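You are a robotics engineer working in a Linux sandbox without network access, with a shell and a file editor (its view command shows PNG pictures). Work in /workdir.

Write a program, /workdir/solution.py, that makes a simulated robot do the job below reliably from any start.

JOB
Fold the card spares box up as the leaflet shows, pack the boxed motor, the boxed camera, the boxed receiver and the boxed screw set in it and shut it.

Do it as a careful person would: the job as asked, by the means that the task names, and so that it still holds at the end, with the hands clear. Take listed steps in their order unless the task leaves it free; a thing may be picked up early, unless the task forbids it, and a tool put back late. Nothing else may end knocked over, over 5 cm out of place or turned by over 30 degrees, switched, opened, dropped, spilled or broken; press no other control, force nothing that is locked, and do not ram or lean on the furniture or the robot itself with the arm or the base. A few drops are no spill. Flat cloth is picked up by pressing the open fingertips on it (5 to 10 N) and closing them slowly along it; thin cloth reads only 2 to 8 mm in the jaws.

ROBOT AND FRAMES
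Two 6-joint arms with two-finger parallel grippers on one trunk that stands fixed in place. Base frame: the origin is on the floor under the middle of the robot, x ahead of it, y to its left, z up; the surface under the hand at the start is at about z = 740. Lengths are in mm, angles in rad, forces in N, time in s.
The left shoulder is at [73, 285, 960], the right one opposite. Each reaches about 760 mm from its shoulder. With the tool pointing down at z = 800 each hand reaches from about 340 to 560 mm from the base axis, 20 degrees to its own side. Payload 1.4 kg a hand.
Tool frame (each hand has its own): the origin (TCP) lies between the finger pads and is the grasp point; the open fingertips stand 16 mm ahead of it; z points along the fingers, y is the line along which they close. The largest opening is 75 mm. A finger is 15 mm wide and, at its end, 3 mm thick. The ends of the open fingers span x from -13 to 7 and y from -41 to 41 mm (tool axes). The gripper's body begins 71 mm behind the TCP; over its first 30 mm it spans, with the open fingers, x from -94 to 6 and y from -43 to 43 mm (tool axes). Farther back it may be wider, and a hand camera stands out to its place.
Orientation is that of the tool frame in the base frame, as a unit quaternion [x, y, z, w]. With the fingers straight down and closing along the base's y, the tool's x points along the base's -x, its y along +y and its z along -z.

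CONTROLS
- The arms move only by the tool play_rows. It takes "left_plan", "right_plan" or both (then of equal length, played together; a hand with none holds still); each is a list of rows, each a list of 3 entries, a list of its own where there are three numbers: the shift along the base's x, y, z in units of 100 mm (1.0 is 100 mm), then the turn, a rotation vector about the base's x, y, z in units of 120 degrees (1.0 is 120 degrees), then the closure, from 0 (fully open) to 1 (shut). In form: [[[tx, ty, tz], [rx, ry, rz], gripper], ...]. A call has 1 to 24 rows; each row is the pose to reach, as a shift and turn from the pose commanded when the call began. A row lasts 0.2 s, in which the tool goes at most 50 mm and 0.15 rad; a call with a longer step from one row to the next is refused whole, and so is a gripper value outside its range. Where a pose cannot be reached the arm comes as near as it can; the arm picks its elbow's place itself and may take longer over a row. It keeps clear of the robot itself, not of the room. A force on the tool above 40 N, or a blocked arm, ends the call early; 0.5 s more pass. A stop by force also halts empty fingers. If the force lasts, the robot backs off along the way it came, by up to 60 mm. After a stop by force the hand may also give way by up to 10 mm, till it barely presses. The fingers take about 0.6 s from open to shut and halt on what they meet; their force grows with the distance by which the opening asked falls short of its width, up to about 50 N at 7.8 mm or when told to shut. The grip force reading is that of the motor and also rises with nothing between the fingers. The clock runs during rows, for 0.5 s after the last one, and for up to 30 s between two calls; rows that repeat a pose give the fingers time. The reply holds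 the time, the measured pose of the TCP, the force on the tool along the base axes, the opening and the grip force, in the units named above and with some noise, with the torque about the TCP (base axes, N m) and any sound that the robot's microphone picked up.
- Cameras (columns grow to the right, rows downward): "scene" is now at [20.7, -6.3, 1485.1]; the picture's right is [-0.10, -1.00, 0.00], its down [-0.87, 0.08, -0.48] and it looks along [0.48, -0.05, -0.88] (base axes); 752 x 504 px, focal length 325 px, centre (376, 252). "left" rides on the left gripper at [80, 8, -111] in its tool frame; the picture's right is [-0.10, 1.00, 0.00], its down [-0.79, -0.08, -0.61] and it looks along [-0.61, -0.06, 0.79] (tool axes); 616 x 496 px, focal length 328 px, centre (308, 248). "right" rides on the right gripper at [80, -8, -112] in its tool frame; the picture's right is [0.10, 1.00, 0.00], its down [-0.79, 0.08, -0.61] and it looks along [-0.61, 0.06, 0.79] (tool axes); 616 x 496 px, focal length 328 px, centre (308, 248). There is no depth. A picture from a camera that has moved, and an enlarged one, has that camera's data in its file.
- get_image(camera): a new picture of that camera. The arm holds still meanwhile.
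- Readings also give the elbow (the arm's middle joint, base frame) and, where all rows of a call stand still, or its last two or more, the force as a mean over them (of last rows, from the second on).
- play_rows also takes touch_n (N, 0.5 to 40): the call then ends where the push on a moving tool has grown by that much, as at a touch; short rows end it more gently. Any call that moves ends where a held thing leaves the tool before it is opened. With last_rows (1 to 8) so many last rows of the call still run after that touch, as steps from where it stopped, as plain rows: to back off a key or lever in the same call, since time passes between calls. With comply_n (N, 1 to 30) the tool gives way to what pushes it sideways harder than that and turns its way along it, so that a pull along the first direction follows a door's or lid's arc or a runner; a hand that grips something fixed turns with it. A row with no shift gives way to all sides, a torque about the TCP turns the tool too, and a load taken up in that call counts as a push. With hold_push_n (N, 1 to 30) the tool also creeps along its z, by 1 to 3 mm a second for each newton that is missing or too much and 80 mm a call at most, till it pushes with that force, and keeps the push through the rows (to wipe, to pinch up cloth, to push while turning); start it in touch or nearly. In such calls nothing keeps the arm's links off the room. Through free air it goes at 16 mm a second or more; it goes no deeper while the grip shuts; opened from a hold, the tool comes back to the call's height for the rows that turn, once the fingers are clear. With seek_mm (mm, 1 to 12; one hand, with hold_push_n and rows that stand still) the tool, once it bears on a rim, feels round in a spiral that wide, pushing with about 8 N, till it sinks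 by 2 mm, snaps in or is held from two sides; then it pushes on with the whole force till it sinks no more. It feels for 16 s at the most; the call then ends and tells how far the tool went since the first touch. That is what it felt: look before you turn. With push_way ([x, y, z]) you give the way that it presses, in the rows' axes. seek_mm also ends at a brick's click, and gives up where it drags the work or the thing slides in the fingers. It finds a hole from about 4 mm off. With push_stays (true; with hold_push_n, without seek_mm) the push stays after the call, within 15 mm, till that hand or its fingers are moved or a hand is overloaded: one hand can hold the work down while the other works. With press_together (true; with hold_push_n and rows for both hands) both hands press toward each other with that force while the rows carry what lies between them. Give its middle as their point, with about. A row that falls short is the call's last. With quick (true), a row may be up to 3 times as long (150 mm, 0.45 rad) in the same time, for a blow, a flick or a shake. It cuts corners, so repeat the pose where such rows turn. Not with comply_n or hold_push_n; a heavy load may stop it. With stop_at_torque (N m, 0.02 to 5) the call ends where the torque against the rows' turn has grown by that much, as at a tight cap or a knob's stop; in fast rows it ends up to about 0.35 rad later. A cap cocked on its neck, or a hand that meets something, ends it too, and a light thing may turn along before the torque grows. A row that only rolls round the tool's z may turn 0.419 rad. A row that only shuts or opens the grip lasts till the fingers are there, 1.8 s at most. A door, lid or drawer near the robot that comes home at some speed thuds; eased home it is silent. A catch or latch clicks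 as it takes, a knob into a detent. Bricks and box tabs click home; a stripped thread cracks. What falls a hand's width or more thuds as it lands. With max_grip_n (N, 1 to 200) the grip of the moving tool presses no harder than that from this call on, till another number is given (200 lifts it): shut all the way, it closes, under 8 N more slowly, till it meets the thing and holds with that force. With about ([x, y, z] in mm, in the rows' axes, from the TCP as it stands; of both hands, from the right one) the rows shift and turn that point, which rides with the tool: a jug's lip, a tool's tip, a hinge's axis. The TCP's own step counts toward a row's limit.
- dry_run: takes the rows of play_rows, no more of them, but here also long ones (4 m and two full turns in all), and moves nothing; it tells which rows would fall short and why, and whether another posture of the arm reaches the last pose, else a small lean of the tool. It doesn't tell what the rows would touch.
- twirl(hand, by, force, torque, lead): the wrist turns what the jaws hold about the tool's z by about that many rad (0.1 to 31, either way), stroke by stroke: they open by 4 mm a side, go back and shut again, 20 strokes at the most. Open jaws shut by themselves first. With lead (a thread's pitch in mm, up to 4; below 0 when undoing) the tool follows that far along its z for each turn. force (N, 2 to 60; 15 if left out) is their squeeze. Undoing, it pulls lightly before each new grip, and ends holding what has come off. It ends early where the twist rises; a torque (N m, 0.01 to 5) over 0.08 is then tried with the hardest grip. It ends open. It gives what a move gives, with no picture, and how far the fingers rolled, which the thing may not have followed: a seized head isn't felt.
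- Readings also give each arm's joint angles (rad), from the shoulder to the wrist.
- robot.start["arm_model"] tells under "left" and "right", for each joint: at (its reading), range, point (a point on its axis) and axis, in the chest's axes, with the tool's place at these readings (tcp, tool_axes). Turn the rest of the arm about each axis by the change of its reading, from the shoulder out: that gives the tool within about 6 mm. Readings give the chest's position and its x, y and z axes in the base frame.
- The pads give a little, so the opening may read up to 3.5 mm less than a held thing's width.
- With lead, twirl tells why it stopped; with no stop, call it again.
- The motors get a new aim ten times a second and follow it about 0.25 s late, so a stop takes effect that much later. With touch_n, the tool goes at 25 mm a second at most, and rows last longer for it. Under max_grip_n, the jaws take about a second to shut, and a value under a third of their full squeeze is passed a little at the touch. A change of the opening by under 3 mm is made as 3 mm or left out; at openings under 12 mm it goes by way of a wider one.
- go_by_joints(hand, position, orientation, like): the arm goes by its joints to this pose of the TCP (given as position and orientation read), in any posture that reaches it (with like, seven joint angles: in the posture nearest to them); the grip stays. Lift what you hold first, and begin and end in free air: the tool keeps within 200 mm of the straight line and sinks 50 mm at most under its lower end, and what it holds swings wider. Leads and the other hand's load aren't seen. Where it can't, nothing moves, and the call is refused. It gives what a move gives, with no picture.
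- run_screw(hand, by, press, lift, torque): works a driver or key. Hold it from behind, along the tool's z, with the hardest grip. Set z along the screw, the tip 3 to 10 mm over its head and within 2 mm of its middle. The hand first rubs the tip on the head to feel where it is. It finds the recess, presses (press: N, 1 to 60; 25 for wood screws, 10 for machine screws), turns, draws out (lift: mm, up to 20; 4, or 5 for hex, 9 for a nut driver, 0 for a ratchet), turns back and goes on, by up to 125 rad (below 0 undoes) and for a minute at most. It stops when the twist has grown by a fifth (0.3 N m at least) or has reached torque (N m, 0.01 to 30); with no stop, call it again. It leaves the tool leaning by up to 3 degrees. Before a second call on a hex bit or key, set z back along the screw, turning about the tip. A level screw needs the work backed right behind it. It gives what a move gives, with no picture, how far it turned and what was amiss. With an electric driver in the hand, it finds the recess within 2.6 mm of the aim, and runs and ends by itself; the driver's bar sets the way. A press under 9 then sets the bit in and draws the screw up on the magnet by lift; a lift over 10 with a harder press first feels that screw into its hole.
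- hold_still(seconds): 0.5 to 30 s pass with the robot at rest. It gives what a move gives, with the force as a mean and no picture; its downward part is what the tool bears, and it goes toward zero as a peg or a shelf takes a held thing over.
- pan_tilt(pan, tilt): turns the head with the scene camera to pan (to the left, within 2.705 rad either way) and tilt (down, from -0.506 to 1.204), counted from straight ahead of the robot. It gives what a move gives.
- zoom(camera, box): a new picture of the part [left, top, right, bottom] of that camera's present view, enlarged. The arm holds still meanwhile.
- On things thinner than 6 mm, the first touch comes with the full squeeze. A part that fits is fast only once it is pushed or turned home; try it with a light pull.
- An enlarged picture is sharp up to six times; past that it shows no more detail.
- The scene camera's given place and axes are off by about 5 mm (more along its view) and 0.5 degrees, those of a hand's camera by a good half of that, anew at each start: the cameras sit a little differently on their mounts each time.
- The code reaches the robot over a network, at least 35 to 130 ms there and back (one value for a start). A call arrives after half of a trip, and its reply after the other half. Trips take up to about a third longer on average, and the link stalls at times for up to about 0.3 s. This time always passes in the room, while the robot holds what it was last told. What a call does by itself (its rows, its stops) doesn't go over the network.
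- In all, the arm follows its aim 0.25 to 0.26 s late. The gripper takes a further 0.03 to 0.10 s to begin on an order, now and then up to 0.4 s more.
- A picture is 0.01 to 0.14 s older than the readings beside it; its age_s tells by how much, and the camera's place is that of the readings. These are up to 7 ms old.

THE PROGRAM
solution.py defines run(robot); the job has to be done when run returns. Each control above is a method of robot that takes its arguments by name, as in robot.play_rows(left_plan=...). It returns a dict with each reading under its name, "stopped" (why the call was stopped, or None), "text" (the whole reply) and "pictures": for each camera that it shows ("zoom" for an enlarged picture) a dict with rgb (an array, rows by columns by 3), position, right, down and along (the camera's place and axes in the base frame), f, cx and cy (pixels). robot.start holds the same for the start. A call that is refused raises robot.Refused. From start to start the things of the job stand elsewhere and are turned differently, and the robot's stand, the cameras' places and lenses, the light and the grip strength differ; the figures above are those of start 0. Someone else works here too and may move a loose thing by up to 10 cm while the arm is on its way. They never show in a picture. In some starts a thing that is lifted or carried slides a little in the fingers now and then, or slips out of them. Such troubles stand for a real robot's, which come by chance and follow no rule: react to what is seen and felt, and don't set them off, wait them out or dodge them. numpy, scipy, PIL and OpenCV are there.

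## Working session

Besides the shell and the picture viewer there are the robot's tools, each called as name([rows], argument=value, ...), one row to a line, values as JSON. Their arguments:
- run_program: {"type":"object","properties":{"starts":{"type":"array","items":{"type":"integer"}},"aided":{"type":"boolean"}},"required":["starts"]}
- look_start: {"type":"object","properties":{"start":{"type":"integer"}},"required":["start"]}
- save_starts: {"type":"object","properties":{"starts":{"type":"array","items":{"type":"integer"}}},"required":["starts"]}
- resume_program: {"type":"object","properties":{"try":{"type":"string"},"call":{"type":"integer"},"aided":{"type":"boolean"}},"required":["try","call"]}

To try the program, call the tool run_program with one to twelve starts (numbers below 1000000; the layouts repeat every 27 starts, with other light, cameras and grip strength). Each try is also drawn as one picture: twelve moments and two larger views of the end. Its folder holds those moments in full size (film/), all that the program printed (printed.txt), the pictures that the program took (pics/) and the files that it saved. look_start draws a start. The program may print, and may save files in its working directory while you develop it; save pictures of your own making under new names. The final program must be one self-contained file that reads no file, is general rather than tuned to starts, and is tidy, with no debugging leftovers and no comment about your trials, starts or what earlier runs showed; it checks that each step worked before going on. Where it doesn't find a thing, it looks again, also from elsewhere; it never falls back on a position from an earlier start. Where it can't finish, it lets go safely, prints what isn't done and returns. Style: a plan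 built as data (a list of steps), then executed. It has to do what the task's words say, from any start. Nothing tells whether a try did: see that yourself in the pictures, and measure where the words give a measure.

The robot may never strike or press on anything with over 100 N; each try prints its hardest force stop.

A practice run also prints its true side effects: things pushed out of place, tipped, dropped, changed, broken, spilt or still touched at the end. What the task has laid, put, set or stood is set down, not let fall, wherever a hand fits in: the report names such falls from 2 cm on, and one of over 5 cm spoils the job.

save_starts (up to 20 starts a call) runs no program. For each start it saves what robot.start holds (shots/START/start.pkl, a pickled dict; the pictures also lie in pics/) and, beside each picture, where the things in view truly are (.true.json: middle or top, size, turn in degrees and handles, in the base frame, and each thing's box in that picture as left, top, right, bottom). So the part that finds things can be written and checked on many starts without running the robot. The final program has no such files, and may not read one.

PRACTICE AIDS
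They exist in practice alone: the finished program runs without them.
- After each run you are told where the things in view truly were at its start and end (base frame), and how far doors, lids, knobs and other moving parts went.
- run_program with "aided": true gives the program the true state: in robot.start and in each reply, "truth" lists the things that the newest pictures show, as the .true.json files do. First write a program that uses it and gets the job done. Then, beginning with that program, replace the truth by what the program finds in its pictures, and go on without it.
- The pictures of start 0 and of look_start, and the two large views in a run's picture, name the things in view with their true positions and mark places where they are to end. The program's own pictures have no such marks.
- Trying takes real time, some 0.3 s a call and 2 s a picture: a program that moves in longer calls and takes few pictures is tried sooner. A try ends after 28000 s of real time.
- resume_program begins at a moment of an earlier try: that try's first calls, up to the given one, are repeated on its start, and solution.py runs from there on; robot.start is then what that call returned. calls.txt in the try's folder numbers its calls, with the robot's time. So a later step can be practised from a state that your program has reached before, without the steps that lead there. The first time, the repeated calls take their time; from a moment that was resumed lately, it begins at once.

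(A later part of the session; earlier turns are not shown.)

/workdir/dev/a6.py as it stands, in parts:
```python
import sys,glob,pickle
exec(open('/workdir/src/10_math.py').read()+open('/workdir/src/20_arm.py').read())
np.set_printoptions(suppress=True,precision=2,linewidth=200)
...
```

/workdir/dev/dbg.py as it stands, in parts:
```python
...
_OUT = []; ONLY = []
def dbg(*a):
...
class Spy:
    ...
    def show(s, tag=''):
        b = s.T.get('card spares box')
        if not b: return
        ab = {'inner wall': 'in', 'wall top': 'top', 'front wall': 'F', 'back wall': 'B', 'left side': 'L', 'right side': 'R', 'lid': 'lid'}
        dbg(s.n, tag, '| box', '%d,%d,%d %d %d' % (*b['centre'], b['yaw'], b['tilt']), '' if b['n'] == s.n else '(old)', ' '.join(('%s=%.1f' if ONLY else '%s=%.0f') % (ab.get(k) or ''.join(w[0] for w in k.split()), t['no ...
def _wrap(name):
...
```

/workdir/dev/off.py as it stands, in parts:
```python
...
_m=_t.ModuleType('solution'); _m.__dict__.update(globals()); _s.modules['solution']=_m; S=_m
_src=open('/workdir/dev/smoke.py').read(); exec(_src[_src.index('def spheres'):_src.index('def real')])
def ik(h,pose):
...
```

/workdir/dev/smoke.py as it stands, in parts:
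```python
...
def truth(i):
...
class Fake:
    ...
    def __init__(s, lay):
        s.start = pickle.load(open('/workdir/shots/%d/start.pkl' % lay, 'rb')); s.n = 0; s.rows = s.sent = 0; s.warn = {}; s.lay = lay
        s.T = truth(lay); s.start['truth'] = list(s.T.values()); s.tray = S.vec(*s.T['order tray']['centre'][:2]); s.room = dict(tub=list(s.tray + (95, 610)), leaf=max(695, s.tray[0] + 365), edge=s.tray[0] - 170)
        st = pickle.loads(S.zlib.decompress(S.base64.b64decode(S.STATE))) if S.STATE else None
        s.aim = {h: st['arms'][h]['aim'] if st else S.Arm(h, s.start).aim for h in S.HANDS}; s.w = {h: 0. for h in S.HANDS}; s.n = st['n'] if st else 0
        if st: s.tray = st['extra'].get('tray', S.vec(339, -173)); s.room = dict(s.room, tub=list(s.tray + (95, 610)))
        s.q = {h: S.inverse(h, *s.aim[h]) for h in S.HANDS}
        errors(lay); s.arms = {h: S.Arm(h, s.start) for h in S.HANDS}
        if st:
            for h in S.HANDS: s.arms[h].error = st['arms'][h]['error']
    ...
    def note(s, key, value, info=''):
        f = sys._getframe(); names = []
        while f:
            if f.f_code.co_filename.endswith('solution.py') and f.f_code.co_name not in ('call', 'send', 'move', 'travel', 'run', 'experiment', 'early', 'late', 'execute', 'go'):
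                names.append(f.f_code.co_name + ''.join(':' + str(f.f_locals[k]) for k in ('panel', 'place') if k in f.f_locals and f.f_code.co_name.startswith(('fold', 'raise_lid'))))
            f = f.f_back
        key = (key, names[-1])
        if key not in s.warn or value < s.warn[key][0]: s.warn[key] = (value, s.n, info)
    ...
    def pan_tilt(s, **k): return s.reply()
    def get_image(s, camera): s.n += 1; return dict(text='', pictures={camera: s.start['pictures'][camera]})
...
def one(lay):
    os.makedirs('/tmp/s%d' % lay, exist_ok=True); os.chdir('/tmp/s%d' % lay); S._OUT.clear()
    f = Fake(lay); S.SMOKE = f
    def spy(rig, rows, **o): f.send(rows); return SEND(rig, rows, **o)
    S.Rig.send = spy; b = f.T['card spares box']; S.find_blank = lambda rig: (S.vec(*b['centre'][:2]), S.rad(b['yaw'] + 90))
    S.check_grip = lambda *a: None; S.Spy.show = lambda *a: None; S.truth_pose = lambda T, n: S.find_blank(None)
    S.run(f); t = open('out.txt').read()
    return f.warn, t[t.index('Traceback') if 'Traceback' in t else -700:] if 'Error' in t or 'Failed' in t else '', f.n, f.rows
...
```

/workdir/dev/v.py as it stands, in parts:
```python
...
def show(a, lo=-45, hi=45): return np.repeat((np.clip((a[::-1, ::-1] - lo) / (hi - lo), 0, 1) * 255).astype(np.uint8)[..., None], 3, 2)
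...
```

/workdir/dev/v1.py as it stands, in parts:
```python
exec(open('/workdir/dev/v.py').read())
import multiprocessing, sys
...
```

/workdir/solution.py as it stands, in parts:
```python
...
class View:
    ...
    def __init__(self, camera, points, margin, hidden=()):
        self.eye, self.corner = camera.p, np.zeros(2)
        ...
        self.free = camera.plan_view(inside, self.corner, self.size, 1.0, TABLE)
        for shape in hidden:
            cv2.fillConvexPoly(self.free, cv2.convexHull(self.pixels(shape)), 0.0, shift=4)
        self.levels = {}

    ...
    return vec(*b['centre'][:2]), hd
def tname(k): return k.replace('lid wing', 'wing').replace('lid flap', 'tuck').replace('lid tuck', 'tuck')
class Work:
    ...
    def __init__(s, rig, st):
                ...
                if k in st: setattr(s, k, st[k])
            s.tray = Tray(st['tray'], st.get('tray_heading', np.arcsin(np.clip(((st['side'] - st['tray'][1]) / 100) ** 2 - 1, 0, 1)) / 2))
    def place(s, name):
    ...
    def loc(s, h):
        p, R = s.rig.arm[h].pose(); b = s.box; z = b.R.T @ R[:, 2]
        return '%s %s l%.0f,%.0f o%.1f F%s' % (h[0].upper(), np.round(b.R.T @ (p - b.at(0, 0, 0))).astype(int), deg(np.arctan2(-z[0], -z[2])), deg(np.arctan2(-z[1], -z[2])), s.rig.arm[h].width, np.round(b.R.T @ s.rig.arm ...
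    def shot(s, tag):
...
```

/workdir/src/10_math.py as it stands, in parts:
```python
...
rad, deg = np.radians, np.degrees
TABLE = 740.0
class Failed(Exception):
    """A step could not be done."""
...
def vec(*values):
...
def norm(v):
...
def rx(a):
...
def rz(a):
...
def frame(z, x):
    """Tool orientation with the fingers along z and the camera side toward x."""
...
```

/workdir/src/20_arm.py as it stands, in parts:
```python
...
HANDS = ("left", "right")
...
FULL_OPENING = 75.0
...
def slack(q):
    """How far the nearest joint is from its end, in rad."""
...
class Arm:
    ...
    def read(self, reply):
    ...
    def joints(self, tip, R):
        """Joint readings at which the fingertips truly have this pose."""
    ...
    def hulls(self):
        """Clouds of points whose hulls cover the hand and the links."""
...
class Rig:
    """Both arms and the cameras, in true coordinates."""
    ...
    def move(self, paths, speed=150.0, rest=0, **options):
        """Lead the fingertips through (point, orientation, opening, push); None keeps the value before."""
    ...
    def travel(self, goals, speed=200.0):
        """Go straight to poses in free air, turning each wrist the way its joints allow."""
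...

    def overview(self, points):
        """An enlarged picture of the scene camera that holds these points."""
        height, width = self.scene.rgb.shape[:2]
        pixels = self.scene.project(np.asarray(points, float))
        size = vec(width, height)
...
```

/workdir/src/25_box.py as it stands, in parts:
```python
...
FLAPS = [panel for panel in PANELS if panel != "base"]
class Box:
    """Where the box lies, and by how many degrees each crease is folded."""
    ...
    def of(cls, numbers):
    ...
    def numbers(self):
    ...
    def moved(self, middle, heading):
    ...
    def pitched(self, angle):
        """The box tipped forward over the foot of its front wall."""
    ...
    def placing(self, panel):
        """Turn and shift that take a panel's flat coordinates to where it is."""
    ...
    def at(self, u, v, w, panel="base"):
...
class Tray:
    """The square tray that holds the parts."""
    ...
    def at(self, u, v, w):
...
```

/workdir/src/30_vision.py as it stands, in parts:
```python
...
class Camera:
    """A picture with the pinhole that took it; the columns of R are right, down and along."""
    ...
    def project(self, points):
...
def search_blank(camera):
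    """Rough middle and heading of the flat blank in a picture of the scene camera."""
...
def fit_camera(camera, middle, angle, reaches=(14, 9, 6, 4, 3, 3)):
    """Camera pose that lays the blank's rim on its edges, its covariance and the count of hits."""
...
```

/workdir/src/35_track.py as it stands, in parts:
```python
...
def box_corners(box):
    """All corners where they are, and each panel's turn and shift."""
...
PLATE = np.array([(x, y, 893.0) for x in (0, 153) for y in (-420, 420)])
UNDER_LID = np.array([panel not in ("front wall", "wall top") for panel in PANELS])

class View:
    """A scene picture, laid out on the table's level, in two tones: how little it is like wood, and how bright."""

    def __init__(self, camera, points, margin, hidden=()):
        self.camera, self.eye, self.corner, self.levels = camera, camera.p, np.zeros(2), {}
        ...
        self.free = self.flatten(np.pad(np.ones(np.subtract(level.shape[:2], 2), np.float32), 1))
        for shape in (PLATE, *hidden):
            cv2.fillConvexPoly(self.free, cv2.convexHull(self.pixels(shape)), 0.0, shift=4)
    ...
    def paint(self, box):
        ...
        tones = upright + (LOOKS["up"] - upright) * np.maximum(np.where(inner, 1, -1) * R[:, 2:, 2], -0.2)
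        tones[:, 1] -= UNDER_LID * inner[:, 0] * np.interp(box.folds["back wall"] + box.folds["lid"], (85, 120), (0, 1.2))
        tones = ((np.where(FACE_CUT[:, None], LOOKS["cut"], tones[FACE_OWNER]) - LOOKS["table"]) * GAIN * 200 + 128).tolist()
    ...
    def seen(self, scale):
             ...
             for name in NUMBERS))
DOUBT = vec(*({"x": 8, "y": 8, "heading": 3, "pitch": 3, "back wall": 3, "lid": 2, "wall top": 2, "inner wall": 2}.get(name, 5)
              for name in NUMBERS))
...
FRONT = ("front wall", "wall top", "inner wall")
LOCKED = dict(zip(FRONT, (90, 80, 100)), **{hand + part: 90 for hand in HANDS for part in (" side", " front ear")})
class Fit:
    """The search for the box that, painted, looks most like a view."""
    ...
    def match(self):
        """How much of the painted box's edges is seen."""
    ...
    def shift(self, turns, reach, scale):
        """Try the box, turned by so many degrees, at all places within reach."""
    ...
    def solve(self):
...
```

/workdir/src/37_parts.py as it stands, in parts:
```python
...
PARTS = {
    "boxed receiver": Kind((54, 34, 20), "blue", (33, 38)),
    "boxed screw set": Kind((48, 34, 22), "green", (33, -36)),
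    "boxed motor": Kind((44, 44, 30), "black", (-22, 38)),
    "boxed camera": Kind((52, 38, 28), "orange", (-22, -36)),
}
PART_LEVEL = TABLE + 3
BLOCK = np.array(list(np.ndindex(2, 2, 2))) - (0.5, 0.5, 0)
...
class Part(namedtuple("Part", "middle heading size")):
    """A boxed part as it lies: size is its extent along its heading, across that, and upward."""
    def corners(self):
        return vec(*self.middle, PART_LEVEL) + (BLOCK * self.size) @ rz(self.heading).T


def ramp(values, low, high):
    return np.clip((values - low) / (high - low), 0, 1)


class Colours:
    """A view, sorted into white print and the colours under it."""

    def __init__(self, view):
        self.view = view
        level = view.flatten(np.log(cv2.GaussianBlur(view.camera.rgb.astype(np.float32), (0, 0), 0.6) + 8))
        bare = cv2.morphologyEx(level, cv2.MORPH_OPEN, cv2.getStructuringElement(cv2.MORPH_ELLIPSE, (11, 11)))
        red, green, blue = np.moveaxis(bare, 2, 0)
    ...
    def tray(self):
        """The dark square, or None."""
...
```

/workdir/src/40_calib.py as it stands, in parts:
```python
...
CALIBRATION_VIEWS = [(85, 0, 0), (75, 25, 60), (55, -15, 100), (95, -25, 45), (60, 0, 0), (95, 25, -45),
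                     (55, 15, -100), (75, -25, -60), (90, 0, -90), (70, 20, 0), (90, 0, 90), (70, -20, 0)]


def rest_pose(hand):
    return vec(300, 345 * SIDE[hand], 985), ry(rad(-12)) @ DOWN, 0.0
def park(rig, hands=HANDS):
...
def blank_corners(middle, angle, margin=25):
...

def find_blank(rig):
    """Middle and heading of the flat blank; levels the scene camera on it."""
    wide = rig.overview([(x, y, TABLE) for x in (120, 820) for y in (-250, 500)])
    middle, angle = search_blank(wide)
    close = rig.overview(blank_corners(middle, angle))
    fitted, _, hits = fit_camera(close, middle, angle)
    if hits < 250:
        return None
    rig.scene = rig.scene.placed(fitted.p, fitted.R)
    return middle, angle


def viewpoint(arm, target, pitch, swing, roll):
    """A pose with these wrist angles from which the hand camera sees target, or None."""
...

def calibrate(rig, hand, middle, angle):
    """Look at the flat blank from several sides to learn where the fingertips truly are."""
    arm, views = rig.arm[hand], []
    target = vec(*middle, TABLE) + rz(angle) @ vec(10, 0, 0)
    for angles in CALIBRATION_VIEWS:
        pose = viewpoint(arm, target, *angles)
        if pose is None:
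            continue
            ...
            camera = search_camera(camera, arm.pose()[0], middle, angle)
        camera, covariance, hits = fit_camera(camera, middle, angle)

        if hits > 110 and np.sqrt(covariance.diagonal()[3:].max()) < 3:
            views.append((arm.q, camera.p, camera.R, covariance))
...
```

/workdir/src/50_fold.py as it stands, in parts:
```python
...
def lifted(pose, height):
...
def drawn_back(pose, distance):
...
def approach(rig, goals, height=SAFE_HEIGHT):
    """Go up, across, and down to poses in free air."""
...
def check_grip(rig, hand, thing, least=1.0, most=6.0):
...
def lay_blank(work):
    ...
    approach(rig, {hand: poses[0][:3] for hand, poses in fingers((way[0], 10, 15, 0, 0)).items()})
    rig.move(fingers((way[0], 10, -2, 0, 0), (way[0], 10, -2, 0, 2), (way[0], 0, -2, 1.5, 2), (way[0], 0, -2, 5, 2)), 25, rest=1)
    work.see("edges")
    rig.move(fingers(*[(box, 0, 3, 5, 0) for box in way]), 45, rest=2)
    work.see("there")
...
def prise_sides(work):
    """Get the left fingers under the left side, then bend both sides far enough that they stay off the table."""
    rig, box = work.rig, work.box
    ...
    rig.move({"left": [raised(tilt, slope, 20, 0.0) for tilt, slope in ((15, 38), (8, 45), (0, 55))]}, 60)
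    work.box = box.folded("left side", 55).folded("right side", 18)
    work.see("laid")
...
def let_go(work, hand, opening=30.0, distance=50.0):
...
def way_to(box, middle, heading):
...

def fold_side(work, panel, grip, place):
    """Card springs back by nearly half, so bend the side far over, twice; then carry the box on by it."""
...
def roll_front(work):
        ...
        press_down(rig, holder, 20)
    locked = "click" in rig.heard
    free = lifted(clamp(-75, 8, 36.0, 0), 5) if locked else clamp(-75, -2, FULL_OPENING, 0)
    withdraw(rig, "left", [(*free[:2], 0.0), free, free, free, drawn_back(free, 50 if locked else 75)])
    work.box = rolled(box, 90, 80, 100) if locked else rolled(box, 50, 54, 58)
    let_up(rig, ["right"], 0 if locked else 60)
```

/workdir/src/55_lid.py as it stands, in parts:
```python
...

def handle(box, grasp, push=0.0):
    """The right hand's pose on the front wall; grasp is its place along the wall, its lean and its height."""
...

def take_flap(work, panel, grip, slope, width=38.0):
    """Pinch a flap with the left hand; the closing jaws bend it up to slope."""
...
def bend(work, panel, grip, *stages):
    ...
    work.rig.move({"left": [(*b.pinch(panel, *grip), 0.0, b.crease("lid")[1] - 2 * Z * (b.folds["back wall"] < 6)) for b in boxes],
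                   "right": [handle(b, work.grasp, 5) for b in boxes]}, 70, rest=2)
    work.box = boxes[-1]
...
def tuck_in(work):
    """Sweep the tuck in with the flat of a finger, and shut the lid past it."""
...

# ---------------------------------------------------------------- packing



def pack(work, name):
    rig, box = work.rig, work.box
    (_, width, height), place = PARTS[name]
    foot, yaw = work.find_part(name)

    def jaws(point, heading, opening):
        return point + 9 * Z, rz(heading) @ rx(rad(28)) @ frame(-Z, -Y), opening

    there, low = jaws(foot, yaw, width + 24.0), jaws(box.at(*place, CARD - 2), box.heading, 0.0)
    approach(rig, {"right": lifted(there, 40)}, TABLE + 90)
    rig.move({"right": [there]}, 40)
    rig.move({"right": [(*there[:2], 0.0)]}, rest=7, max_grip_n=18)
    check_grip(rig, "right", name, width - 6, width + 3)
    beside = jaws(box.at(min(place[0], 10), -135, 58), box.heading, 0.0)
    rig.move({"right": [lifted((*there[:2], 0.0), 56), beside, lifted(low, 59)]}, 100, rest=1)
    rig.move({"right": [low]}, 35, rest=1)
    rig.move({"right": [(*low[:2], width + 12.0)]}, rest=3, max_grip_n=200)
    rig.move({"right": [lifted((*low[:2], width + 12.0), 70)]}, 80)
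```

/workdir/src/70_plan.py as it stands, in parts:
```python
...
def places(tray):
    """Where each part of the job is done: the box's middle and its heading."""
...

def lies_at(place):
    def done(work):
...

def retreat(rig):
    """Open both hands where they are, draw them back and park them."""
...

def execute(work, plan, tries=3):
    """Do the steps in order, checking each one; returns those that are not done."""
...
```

```bash
cd /workdir && python3 - <<'E'
import re
def sub(f, a, b, n=1):
    s = open(f).read(); assert s.count(a) >= 1, (f, a); open(f, 'w').write(s.replace(a, b) if n == 0 else s.replace(a, b, n))
sub('src/35_track.py', "for shape in (PLATE, *hidden):", "for shape in hidden:")
sub('src/35_track.py', "def __init__(self, camera, points, margin, hidden=()):", "def __init__(self, camera, points, margin, hidden):")
sub('dev/v.py', "    H = []\n", "    H = [PLATE]\n")
sub('src/37_parts.py', '''        return vec(*self.middle, PART_LEVEL) + (BLOCK * self.size) @ rz(self.heading).T
''', '''        return vec(*self.middle, PART_LEVEL) + (BLOCK * self.size) @ rz(self.heading).T

    def spots(self, along, across):
        """A grid of points about its middle, seen from above."""
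        return self.middle + np.array([(u, v) for u in along for v in across]) @ rz(self.heading)[:2, :2].T

    def gap(self, spots):
        """How far the nearest of these points lies outside it."""
        return float(np.max(np.abs((spots - self.middle) @ rz(self.heading)[:2, :2]) - np.divide(self.size[:2], 2), 1).min())

    def turned(self, quarters):
        """The same part, with its heading counted from another side."""
        return Part(self.middle, self.heading + quarters * np.pi / 2, (self.size[quarters % 2], self.size[1 - quarters % 2], self.size[2]))
''')
sub('src/20_arm.py', '''    def overview(self, points):''', '''    def turn_head(self, pan):
        self.note(self.robot.pan_tilt(pan=pan, tilt=1.08))
        self.scene = Camera.of(self.robot.get_image(camera="scene")["pictures"]["scene"])

    def overview(self, points):''')

s = open('src/40_calib.py').read()
a, b = s.index('def find_blank'), s.index('def viewpoint')
s = s[:a] + '''def find_blank(rig):
    """The flat blank, or None; levels the scene camera on it."""
    middle, angle = search_blank(rig.overview(WORKPLACE))
    fitted, _, hits = fit_camera(rig.overview(blank_corners(middle, angle)), middle, angle)
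    if hits < 250:
        return None
    rig.scene = rig.scene.placed(fitted.p, fitted.R)
    return Box(middle, angle)


''' + s[b:]
s = s.replace('''def rest_pose(hand):''', '''WORKPLACE = np.array([(x, y, TABLE) for x in (120, 820) for y in (-250, 500)])
TRAY_AREA = np.array([(x, y, TABLE) for x in (130, 620) for y in (-450, 150)])


def rest_pose(hand):''').replace('(70, -20, 0)]\n\n\nWORK', '(70, -20, 0)]\nWORK')
s = s.replace('''def calibrate(rig, hand, middle, angle):
    """Look at the flat blank from several sides to learn where the fingertips truly are."""
    arm, views = rig.arm[hand], []
    target = vec(*middle, TABLE) + rz(angle) @ vec(10, 0, 0)
    for angles in CALIBRATION_VIEWS:
        pose = viewpoint(arm, target, *angles)
''', '''def calibrate(rig, hand, blank):
    """Look at the flat blank from several sides to learn where the fingertips truly are."""
    arm, views, middle, angle = rig.arm[hand], [], blank.middle, blank.heading
    arm.error = arm.ERROR_MEAN.copy()
    for angles in CALIBRATION_VIEWS:
        pose = viewpoint(arm, blank.at(10, 0, 0), *angles)
''').replace("fit_camera(camera, middle, angle)\n\n        if hits", "fit_camera(camera, middle, angle)\n        if hits")
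s += '''

def survey(work):
    """Find the blank and the tray, turning the head if need be, and set both hands against the blank."""
    rig = work.rig
    park(rig)
    for pan in (None, 0.2, -0.2):
        if pan:
            rig.turn_head(pan)
        blank = find_blank(rig)
        work.tray = blank and Colours(work.view(TRAY_AREA, 0)).tray()
        if work.tray:
            break
    else:
        raise Failed("the flat blank and the tray are not both to be seen")
    work.box = work.seen = blank
    for hand in HANDS:
        calibrate(rig, hand, blank)
        work.look()
        if norm(work.box.middle - blank.middle) > 6 or abs(work.box.heading - blank.heading) > rad(2):
            raise Failed("the blank did not stay where it was")
    work.finished.add("survey")
'''
open('src/40_calib.py', 'w').write(s)

open('src/45_work.py', 'w').write('''

# ---------------------------------------------------------------- keeping track

class Work:
    """What is known of the things of the job, and the looks that keep it up to date.

    box is what the last move should have left, seen what the last look found.
    """

    def __init__(self, robot):
        self.rig = Rig(robot)
        self.box = self.seen = self.tray = self.grasp = None
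        self.slip, self.parts, self.finished = np.zeros(3), {}, set()

    def place(self, name):
        return places(self.tray)[name]

    def view(self, points, margin):
        """These points and so much around them in a new scene picture, without what the robot hides."""
        camera = self.rig.overview([points + vec(x, y, 0) for x in (-margin, margin) for y in (-margin, margin)])
        return View(camera, points, margin, [PLATE, *(hull for arm in self.rig.arm.values() for hull in arm.hulls())])

    def hand_view(self, points, margin):
        return View(self.rig.look("right"), points, margin, self.rig.arm["right"].hulls()[:1])

    def look(self, held=False):
        """Find the box and its folds: where they are expected, else all around."""
        known = LOCKED if "click" in self.finished else {}
        fixed = list(known) + ([] if held else ["pitch"])
        guesses = [Box(box.middle, box.heading, {**box.folds, **known}, box.pitch * held) for box in (self.box, self.seen)]

        def near(guess):
            shapes = [box_corners(box.moved(guess.middle, guess.heading))[0] for box in guesses]
            return Fit(self.view(np.vstack(shapes), 40), guess, fixed).solve()

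        fit = near(guesses[0])
        for guess in guesses:
            if fit.match() < 0.5:
                rough = Fit(self.view(box_corners(guess)[0], 140), guess, fixed)
                rough.shift(range(-45, 46, 5), 136, 8)
                fit = max(fit, near(rough.box()), key=Fit.match)
        self.match = fit.match()
        if fit.match() < 0.25:
            raise Failed("the box is not to be seen")
        self.box = self.seen = fit.box()

    def sight(self, names, view=None):
        """Look for parts on and about the tray and in the box; tells whether the first of them was seen."""
        around = [self.tray.at(u, v, 0) for u in (-120, 120) for v in (-120, 120)]
        colours = Colours(view or self.view(np.array(around + [self.box.at(u, 70, 0) for u in (-40, 40)]), 60))
        found = []
        for name in names:
            score, part = colours.part(PARTS[name])
            expected = name in self.parts and norm(part.middle - self.parts[name].middle) < 12
            self.score = score
            if score > (0.85 if expected else 1.05):
                self.parts[name] = part
                found.append(name)
        return names[0] in found
''')
sub('src/20_arm.py', "pixels = self.scene.project(np.asarray(points, float))", "pixels = self.scene.project(np.reshape(points, (-1, 3)))")

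s = open('src/55_lid.py').read()
s = s[:s.index('# ---------------------------------------------------------------- packing')].rstrip() + '\n'
a, b = s.index('def handle'), s.index('def take_flap')
s = s[:a] + '''def handle(work, box, push=0.0):
    """The right hand's pose on the front wall.

    work.grasp is its place along the wall, its lean and its height; work.slip how far it was seen to be off that.
    """
    along, lean, height = work.grasp
    box = box.moved(box.middle + box.R[:2, :2] @ work.slip[:2], box.heading + work.slip[2])
    return box.at(-73, along, height), box.placing("base")[0] @ rx(rad(lean)) @ frame(-Z, -Y), 0.0, -push * Z


def take_box(work, grasp):
    rig, work.grasp, work.slip = work.rig, grasp, np.zeros(3)
    pose = (*handle(work, work.box)[:2], 40.0)
    approach(rig, {"right": drawn_back(pose, 50)})
    rig.move({"right": [pose]}, 50)
    rig.move({"right": [(*pose[:2], 0.0)]}, rest=4)
    check_grip(rig, "right", "front wall", 5.0, 13.0)


def carry_box(work, place, pitch=0.0):
    path = way_to(work.box, *work.place(place))
    work.box = path[-1].pitched(pitch)
    work.rig.move({"right": [lifted(handle(work, box.pitched(2)), 3) for box in path] + [handle(work, work.box, 4)]}, 50, rest=2)


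def leave_box(work, place=None):
    park(work.rig, ["left"])
    if place:
        carry_box(work, place)
    let_go(work, "right", 40.0, 30)


def bring_box(work, grasp, place, pitch=0.0):
    """Take the box by its front wall, carry it to a place and see that it has got there."""
    work.grasp, work.slip = grasp, np.zeros(3)
    if slack(work.rig.arm["right"].joints(*handle(work, work.box)[:2])) < 0.05:
        take_box(work, (-12, 30, 17))
        leave_box(work, "middle")
        work.look()
    take_box(work, grasp)
    for _ in range(2):
        carry_box(work, place, pitch)
        meant = work.box
        work.look(held=True)
        work.slip += vec(*(meant.middle - work.box.middle) @ work.box.R[:2, :2], meant.heading - work.box.heading)
        if nearness(work.box, *work.place(place)) >= 0:
            break


''' + s[b:]
s = s.replace("handle(b, work.grasp, 5)", "handle(work, b, 5)")
open('src/55_lid.py', 'w').write(s)

sub('src/50_fold.py', '''def fold_side(work, panel, grip, place):''', '''def nearness(box, middle, heading):
    """By how much the box is nearer to a place than it has to be."""
    return 16 - max(norm(box.middle - middle), 2.7 * abs(deg(box.heading - heading)))


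def fold_side(work, panel, grip, place):''')
sub('src/50_fold.py', '''    locked = "click" in rig.heard
''', '''    locked = "click" in rig.heard
    if locked:
        work.finished.add("click")
''')
sub('src/50_fold.py', '''(way[0], 10, -2, 0, 2), (way[0], 0, -2, 1.5, 2), (way[0], 0, -2, 5, 2)), 25, rest=1)
    work.see("edges")
''', '''(way[0], 10, -2, 0, 2.5), (way[0], 0, -2, 1.5, 3.5), (way[0], 0, -2, 5, 3.5)), 25, rest=1)
    work.see("edges")
    dbg("span", norm(rig.arm["left"].pose()[0] - rig.arm["right"].pose()[0]))
    if norm(rig.arm["left"].pose()[0] - rig.arm["right"].pose()[0]) < 280:
        raise Failed("the fingertips did not catch the blank's edges")
''')

open('src/60_pack.py', 'w').write('''

# ---------------------------------------------------------------- packing

# What the fingers have to keep clear of, as (u, v, length, width): the walls, and all behind the back ears.
WALLS = [(-73, 0, 8, 196), (0, 97, 150, 5), (0, -97, 150, 5), (170, 0, 200, 196)]


def jaws_on(part, opening, height=0.0):
    return vec(*part.middle, PART_LEVEL + 10 + height), rz(part.heading) @ rx(rad(28)) @ frame(-Z, -Y), opening


def obstacles(work, name):
    walls = [Part(work.box.at(u, v, 0)[:2], work.box.heading, (length, width, 48)) for u, v, length, width in WALLS]
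    return walls + [part for other, part in work.parts.items() if other != name]


def room(box, part):
    """How far a part lies within that stretch of the box's floor which the wings and the tuck leave free."""
    u, v, w = ((part.corners() - box.at(0, 0, 0)) @ box.R).T
    return min(u.min() + 55, 66 - u.max(), 80 - np.abs(v).max(), 46 - w.max())


def choose_grasp(work, name):
    """The part as the jaws should take it, and their opening."""
    arm, things = work.rig.arm["right"], obstacles(work, name)

    def merit(grasp):
        part, opening = grasp
        fingers = part.spots([side * (opening / 2 + out) for side in (-1, 1) for out in (0, 5)], np.linspace(-18, 12, 4))
        reach = min(slack(arm.joints(*jaws_on(part, 0, height)[:2])) for height in (0, 56))
        return (min(4, *(thing.gap(fingers) for thing in things)) + 200 * min(reach - 0.05, 0)
                - 2 * part.heading ** 2 + 0.15 * (opening - 1.5 * part.size[0]))

    sides = [work.parts[name].turned(quarters) for quarters in (-1, 0, 1)]
    best = max(((part, min(FULL_OPENING, part.size[0] + spare)) for part in sides for spare in (24, 12)), key=merit)
    if merit(best) < -10:
        raise Failed("the fingers cannot get at the " + name)
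    return best


def choose_place(work, name, size):
    """The part at its place in the box, or as near to that as the others leave room for it and the fingers."""
    box, things = work.box, obstacles(work, name)

    def placed(shift):
        return Part(box.at(*(PARTS[name].place + shift), 0)[:2], box.heading, size)

    def merit(shift):
        part = placed(shift)
        spots = part.spots(np.linspace(-1, 1, 5) * (size[0] / 2 + 11), np.linspace(-1, 1, 5) * size[1] / 2)
        return min(4, room(box, part) - 3, *(thing.gap(spots) for thing in things)) - 0.03 * norm(shift)

    return placed(max((vec(u, v) for u in range(-63, 64, 3) for v in range(-96, 97, 6)), key=merit))


def find_part(work, name):
    """Look for a part from the head, then from the right hand, over the tray and beside the box."""
    rig = work.rig
    if work.sight([name, *(other for other in PARTS if other != name)]):
        return
    for spot in (work.tray.at(0, 0, 0), work.box.at(-20, -90, 0)):
        pose = viewpoint(rig.arm["right"], spot, 95, 0, 0)
        if pose:
            rig.travel({"right": pose})
            if work.sight([name], work.hand_view(spot[None], 170)):
                return
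    raise Failed("the %s is not to be seen" % name)


def pack(work, name):
    """Carry a part low over the wall and set it down on the box's floor."""
    rig, box = work.rig, work.box
    find_part(work, name)
    part, opening = choose_grasp(work, name)
    approach(rig, {"right": jaws_on(part, opening, 40)}, TABLE + 90)
    work.peek(name)
    rig.move({"right": [jaws_on(part, opening)]}, 40)
    rig.move({"right": [jaws_on(part, 0.0)]}, rest=7, max_grip_n=18)
    check_grip(rig, "right", name, 14, opening - 4)
    there = choose_place(work, name, part.size)
    way = [part, there]
    if room(box, part) < -25:
        way.insert(1, there._replace(middle=box.at(min((there.middle - box.middle) @ box.R[:2, 0], 10), -135, 0)[:2]))
    rig.move({"right": [jaws_on(stage, 0.0, 56) for stage in way]}, 100, rest=1)
    rig.move({"right": [jaws_on(there, 0.0, -3)]}, 35, rest=1)
    check_grip(rig, "right", name, 14, opening - 4)
    opening = rig.arm["right"].width + 14
    rig.move({"right": [jaws_on(there, opening, -3)]}, rest=3, max_grip_n=200)
    work.parts[name] = there
    work.finished.add(name)
    rig.move({"right": [jaws_on(there, opening, 67)]}, 80)
''')

s = open('src/70_plan.py').read()
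s = s[:s.index('def lies_at')] + '''# A check tells by how much (mm or degrees) the work is better than a step has to leave it.

def finished(thing):
    return lambda work: 0 if thing in work.finished else -np.inf


def lies_at(place):
    return lambda work: nearness(work.box, *work.place(place))


def folded(panel, least):
    return lambda work: work.box.folds[panel] - least


def upright(work):
    return min(work.box.folds[hand + " side"] for hand in HANDS) - 80


def packed(name):
    """A part that fell into the box is taken up again and set down, if the fingers can get at it."""
    def check(work):
        return min(room(work.box, work.parts[name]), 0 if name in work.finished else -1) if work.sight([name]) else -np.inf
    return check


def shut(work):
    return work.box.folds["back wall"] + work.box.folds["lid"] - 172


# A step whose check gives spare or more beforehand is left out.
Step = namedtuple("Step", "name action arguments check spare", defaults=(np.inf,))
TRIES, LEEWAY = 3, 6.0

PLAN = [
    Step("find the blank and the tray", survey, (), finished("survey")),
    Step("lay the blank straight", lay_blank, (), lies_at("flat"), 0),
    Step("fold the left side up", fold_side, ("left side", (20, 20, -28, -1), "one side up"), folded("left side", 72)),
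    Step("fold the right side up", fold_side, ("right side", (0, 22, 33, 1), "folding"), folded("right side", 72)),
    Step("fold the left front ear in", fold_ear, ("left", "front"), folded("left front ear", 58)),
    Step("fold the right front ear in", fold_ear, ("right", "front"), folded("right front ear", 58)),
    Step("fold the left back ear in", fold_ear, ("left", "back"), folded("left back ear", 58)),
    Step("fold the right back ear in", fold_ear, ("right", "back"), folded("right back ear", 58)),
    Step("set the box back in place", set_back, ("right side", (0, 22, 33, 1), "folding"), lies_at("folding"), 0),
    Step("raise the front wall", raise_front, (), folded("front wall", 35)),
    Step("set the sides upright", straighten_sides, (), upright),
    Step("roll the inner wall over", roll_front, (), finished("click")),
    Step("firm the left back ear", firm_ear, ("left",), folded("left back ear", 81), 7),
    Step("firm the right back ear", firm_ear, ("right",), folded("right back ear", 81), 7),
    Step("raise the back wall and lid", raise_lid, ("first raise", 18, 129.8), folded("back wall", 30)),
    Step("fold the tuck in", fold_flap, ("tuck", (-12, 30, 17), (58, 20, -40, -1), 25, 108, 1, 62, "middle"), folded("tuck", 45)),
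    Step("fold the right wing in", fold_flap, ("right wing", (-58, 56, 36), (22, 20, 20, 1), 50, 150, 2, 88), folded("right wing", 81)),
    Step("fold the left wing in", fold_flap, ("left wing", (-40, 38, 17), (0, 20, -28, -1), 50, 150, 2, 88), folded("left wing", 81)),
    Step("stand the lid up again", raise_lid, ("second raise", 13, 93.2, "packing"), folded("back wall", 30)),
    *[Step("pack the " + name, pack, (name,), packed(name)) for name in PARTS],
    Step("shut the lid", shut_lid, (), shut),
    Step("press the front wall home", press_home, (), shut),
]


''' + s[s.index('def retreat'):s.index('def execute')] + '''def attempt(work, step):
    """Try a step once and look at the outcome; its check's result."""
    try:
        step.action(work, *step.arguments)
        park(work.rig)
    except (Failed, work.rig.robot.Refused) as trouble:
        print("%s: %s" % (step.name, trouble))
        dbg("FAILED", step.name, trouble)
        retreat(work.rig)
    try:
        if work.box:
            work.look()
        return step.check(work)
    except Failed as trouble:
        print("%s: %s" % (step.name, trouble))
        return -np.inf


def execute(work, plan):
    """Do the steps in order, each again while its check fails; returns those that are not done."""
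    for index, step in enumerate(plan):
        if step.spare < np.inf and step.check(work) >= step.spare:
            continue
        for _ in range(TRIES):
            work.mark(step.name + " %d" % _)
            result = attempt(work, step)
            if result >= 0:
                break
        if result < -LEEWAY:
            return plan[index:]
    return []


def run(robot):
    left = execute(Work(robot), PLAN)
    print("Not done: " + "; ".join(step.name for step in left) if left else "The box is folded, packed and shut.")
'''
open('src/70_plan.py', 'w').write(s)
E
cat > dev/x.py <<'E'
SMOKE = False; SEE = False
def truth_pose(T, n):
    b = T['card spares box']; hd = rad(b['yaw'] + 90)
    for k in ('front wall', 'back wall'):
        if k in T and T[k]['n'] == n:
            a = T[k]['axis']; h = np.arctan2(a[1], a[0]) + np.pi / 2; h += np.pi * np.round((hd - h) / np.pi); hd = (hd + 2 * h) / 3; break
    return vec(*b['centre'][:2]), hd
def tname(k): return k.replace('lid wing', 'wing').replace('lid flap', 'tuck').replace('lid tuck', 'tuck')
ABBR = {k: {'inner wall': 'in', 'wall top': 'top', 'front wall': 'F', 'back wall': 'B', 'left side': 'L', 'right side': 'R', 'lid': 'lid', 'tuck': 'tk'}.get(k) or ''.join(w[0] for w in k.split()) for k in FLAPS}
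class Dev(Work):
    """logs the estimate against the truth"""
    def __init__(s, rig, st):
        s.rig = rig; s.box = s.seen = s.tray = s.grasp = s.off = None; s.slip, s.parts, s.finished = np.zeros(3), {}, set()
        s.turn = 0.; s.pivot = vec(364, 94); s.step = ''
        if st:
            s.box = s.seen = Box(st['middle'], st['angle'], {k: st['folds'][k] for k in FLAPS}, st.get('pitch', 0.))
            for k in ('grasp', 'turn', 'pivot', 'off', 'slip', 'finished'):
                if k in st: setattr(s, k, st[k])
            if 'finished' not in st and s.box.folds['wall top'] > 65: s.finished.add('click')
            s.parts = {k: Part(*v) for k, v in st.get('parts', {}).items()}
            s.tray = Tray(st['tray'], st['tray_heading'])
    def mine(s, p): return s.pivot + s.off + rz(s.turn)[:2, :2] @ (vec(*p[:2]) - s.pivot)
    def mark(s, tag):
        s.step = tag
        if s.box and s.tray: mark(s.rig, tag, middle=s.box.middle, angle=s.box.heading, folds=s.box.folds, pitch=s.box.pitch, off=s.off, grasp=s.grasp, turn=s.turn, pivot=s.pivot, tray=s.tray.middle, tray_heading=s.tray.heading, slip=s.slip, finished=s.finished, parts={k: tuple(v) for k, v in s.parts.items()})
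    def loc(s, h):
        p, R = s.rig.arm[h].pose(); b = s.box; z = b.R.T @ R[:, 2]
        return '%s %s l%.0f,%.0f o%.1f F%s' % (h[0].upper(), np.round(b.R.T @ (p - b.at(0, 0, 0))).astype(int), deg(np.arctan2(-z[0], -z[2])), deg(np.arctan2(-z[1], -z[2])), s.rig.arm[h].width, np.round(b.R.T @ s.rig.arm[h].force).astype(int))
    def note(s, tag): SPY.expected = s.box; SPY.tag = tag; SPY.step = s.step
    def see(s, tag=''):
        if SMOKE: return
        hands = ' '.join(s.loc(h) for h in HANDS if s.rig.arm[h].pose()[0][2] < 960)
        if SEE is True or SEE and any(k in s.step for k in SEE):
            s.note(tag); s.rig.overview([box_corners(s.box)[0] + d for d in (vec(30, 30, 0), vec(-30, -30, 0))]); SPY.show('  ' + tag); _OUT[-1] += ' | ' + hands
        else: dbg('    .', SPY.n, tag, hands)
    def peek(s, name):
        if not SMOKE: s.note('peek ' + name); s.rig.look('right')
    def look(s, held=False):
        if SMOKE: s.seen = s.box; return
        if s.off is None and 'card spares box' in SPY.T:
            s.pivot, hd = truth_pose(SPY.T, SPY.T['card spares box']['n']); s.off = s.box.middle - s.pivot; s.turn = s.box.heading - hd; t = SPY.T['order tray']
            dbg('blank', s.box.middle, float(deg(s.box.heading)), 'off', s.off, float(deg(s.turn)), 'tray', s.tray.middle, s.tray.middle - s.mine(t['centre']))
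        s.note('held' if held else 'look'); n0 = len(SPY.cams); s.match = 0.
        try: Work.look(s, held)
        finally:
            T = SPY.T; b = s.box; true = None; line = ''
            if s.off is not None:
                t = T['card spares box']; m, hd = truth_pose(T, SPY.n); hd += s.turn
                fresh = {tname(k): t['now'] for k, t in T.items() if 'now' in t and t['n'] == SPY.n}
                pitch = deg(np.arcsin(np.clip((t['centre'][2] - 741.3) / 78, -1, 1))); pitch = max(pitch, 0) if t['tilt'] > 1 and held else 0
                true = Box(s.mine(m) + 78 * (1 - np.cos(rad(pitch))) * vec(np.cos(hd), np.sin(hd)), hd, {**b.folds, **fresh}, pitch)
                SPY.cams[n0]['truth'] = (true.middle, true.heading, true.folds, true.pitch, set(fresh))
                e = b.numbers() - true.numbers(); line = 'err %.0f,%.0f,%.1f ' % tuple(e[:3]) + ('p%.0f/%.0f ' % (b.pitch, true.pitch)) * held
            dbg(SPY.n, 'HELD' if held else 'LOOK', '%d,%d,%d' % tuple(b.numbers()[:3]), 'm%.2f' % s.match + '*' * (len(SPY.cams) - n0 - 1), line +
                ' '.join('%s=%.0f' % (ABBR[k], (true or b).folds[k]) + ('(%.0f!)' % b.folds[k] if true and abs(true.folds[k] - b.folds[k]) > (12 if k in FRONT[1:] else 5) else '') for k in FLAPS))
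    def sight(s, names, view=None):
        if SMOKE:
            for k in names:
                t = SMOKE.T[k]; l, w, h = PARTS[k].size
                if k not in s.finished: s.parts[k] = Part(vec(*t['centre'][:2]), rad(t['yaw'] + 90), (w, l, h))
            return True
        s.note('sight'); ok = Work.sight(s, names, view); k = names[0]; line = ''
        if ok:
            p = s.parts[k]; line = 'uv %s hd %.0f size %s' % ((p.middle - s.box.middle) @ s.box.R[:2, :2], deg(p.heading - s.box.heading), p.size)
            if s.off is not None and k in SPY.T: t = SPY.T[k]; line += ' err %s %.0f z %d tilt %d' % (p.middle - s.mine(t['centre']), (deg(p.heading - s.turn) - t['yaw'] + 45) % 90 - 45, t['centre'][2], t['tilt'])
        dbg('   sight', k, ok, '%.2f' % s.score * (len(names) == 1), line)
        return ok
E
cat > dev/p.py <<'E'
def part(first='', last=None):
    names = [s.name for s in PLAN]; a = [i for i, n in enumerate(names) if first in n][0]; b = [i for i, n in enumerate(names) if last in n][0] if last else 99
    return PLAN[a:b + 1]
def go(w, first='', last=None, tries=3):
    global TRIES; TRIES = tries; plan = part(first, last)
    if SMOKE: plan = [s._replace(check=lambda w: 0, spare=np.inf) for s in plan]
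    left = execute(w, plan); dbg('LEFT', [s.name for s in left[:1]]); w.mark('end')
E
cat > dev/e3.py <<'E'
def experiment(rig, st):
    go(Dev(rig, st))
E
cat > dev/e5.py <<'E'
SEE = True
def experiment(rig, st):
    w = Dev(rig, st); name = TAG[:-2]
    if TAG == 'low': tuck_in(w); park(rig); w.look()
    else: go(w, name, name, 1)
E
python3 - <<'E'
s=open('/workdir/dev/smoke.py').read()
s=s.replace("S.find_blank = lambda rig: (S.vec(*b['centre'][:2]), S.rad(b['yaw'] + 90))","S.find_blank = lambda rig: S.Box(b['centre'][:2], S.rad(b['yaw'] + 90)); t = f.T['order tray']; S.Colours.tray = lambda c: S.Tray(t['centre'][:2], S.rad(t['yaw'] + 90)); S.calibrate = lambda *a: None")
s=s.replace("; S.truth_pose = lambda T, n: S.find_blank(None)","")
open('/workdir/dev/smoke.py','w').write(s)
s=open('/workdir/dev/oo').read()
s=s.replace("(-?[\\d.]+) ?'","(-?[\\d.]+)(?![\\d(]) ?'").replace("| sed 's/^MARK","| grep -v \"^    \\${ALL:-.}. \" | sed 's/^MARK")
open('/workdir/dev/oo','w').write(s)
E
cat dev/oo; export OMP_NUM_THREADS=1 OPENBLAS_NUM_THREADS=1; time LAY="0 2 7 8" dev/go dev/e3.py
```

```text
#!/bin/bash
# oo RUN [from-pattern] : compact out.txt
cd /workdir; d=$(ls -d runs/$1* | tail -1)
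sed -n "/${2:-.}/,\$p" $d/out.txt | grep -v "^    \${ALL:-.}. " | sed 's/^MARK/M/; s/| box/|/; s/ call [0-9]*$//; s/approached as far as the arm can: //' | python3 -c "
import sys,re
last={}
for l in sys.stdin:
    l=l.rstrip()
    def f(m):
        k,v=m.group(1),float(m.group(2)); o=last.get(k)
        if o is not None and abs(o-v)<2.5: return ''
        last[k]=v; return m.group(0)
    print(re.sub(r' +',' ',re.sub(r'\b([A-Za-z]+)=(-?[\d.]+)(?![\d(]) ?',f,l))[:${3:-200}])"
lag right attempt 8:-137 2:-134 0:-129 7:-128 (4) turn 22 j3 9
limit left j3 attempt 0:-3 7:1 (2) [339. -39. 864.]
plate right aim attempt 0:-0 (1) wrist
lag left attempt 0:-105 2:-97 (2) turn 23 j3 12
hands attempt 7:1 2:4 8:5 0:5 (4) cam/motor
hands aim attempt 8:1 0:2 2:2 7:3 (4) body/finger
limit right j3 attempt 7:1 (1) [403.  -2. 876.]
limit right j2 attempt 7:-10 8:-2 (2) [481.  36. 870.]
parts left attempt 8:3 (1) 
smoke done 378 calls 3970 rows
real	0m35.828s
user	1m3.106s
sys	0m0.463s
```

```bash
cd /workdir && sed -i "s/'execute', 'go')/'execute', 'go', 'attempt')/" dev/smoke.py && python3 - <<'E'
s=open('/workdir/dev/oo').read()
s=s.replace('grep -v "^    \\${ALL:-.}. "','grep -v "^    [.] ${ALL:+XX}"')
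open('/workdir/dev/oo','w').write(s)
E
export OMP_NUM_THREADS=1 OPENBLAS_NUM_THREADS=1; time LAY="0 2 7 8" dev/go dev/e3.py
```

```text
lag right fold_side:left side:one side up 8:-136 2:-132 0:-129 7:-126 (4) turn 22 j1 9
limit left j3 fold_side:right side:folding 0:-3 7:1 (2) [339. -39. 864.]
plate right aim fold_ear:right front ear 0:6 (1) body
lag right raise_front 8:-137 2:-131 0:-128 7:-126 (4) turn 21 j3 8
lag right roll_front 8:-137 2:-134 0:-129 7:-128 (4) turn 22 j3 9
lag left roll_front 0:-105 2:-97 (2) turn 23 j3 12
plate right aim raise_lid:first raise 0:-0 (1) wrist
plate right aim fold_flap:right wing 0:1 (1) cam
hands fold_flap:right wing 7:1 2:4 8:5 0:5 (4) cam/motor
plate right aim raise_lid:second raise 0:4 (1) wrist
hands aim shut_lid 8:1 0:2 2:2 7:3 (4) body/finger
hands aim press_home 0:9 8:9 2:13 (3) finger/finger
lag right press_home 8:-128 0:-112 2:-109 7:-98 (4) turn 22 j3 8
hands fold_ear:left back ear 2:13 7:13 8:16 (3) finger/body
hands aim fold_ear:left back ear 2:15 8:16 (2) body/body
lag right firm_ear 8:-120 2:-96 (2) turn 19 j1 8
limit right j3 lay_blank 7:1 (1) [403.  -2. 876.]
limit right j2 fold_ear:left back ear 7:-10 8:1 (2) [481.  36. 870.]
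limit right j2 fold_ear:right back ear 7:-10 (1) [491. -16. 871.]
limit right j2 firm_ear 7:-10 8:-2 (2) [492.  -3. 871.]
parts left fold_side:right side:folding 8:3 (1) 
lag right fold_ear:left front ear 8:-109 (1) turn 16 j1 7
lag right fold_ear:left back ear 8:-99 (1) turn 14 j1 6
smoke done 378 calls 3970 rows
real	0m35.476s
user	1m4.572s
sys	0m0.336s
```

```bash
cd /workdir
ls runs | tail -3; df -h /workdir | tail -1
```

```text
059_start27
060_start36
061_start27
/dev/vda        252G  7.0G   75G   9% /
```

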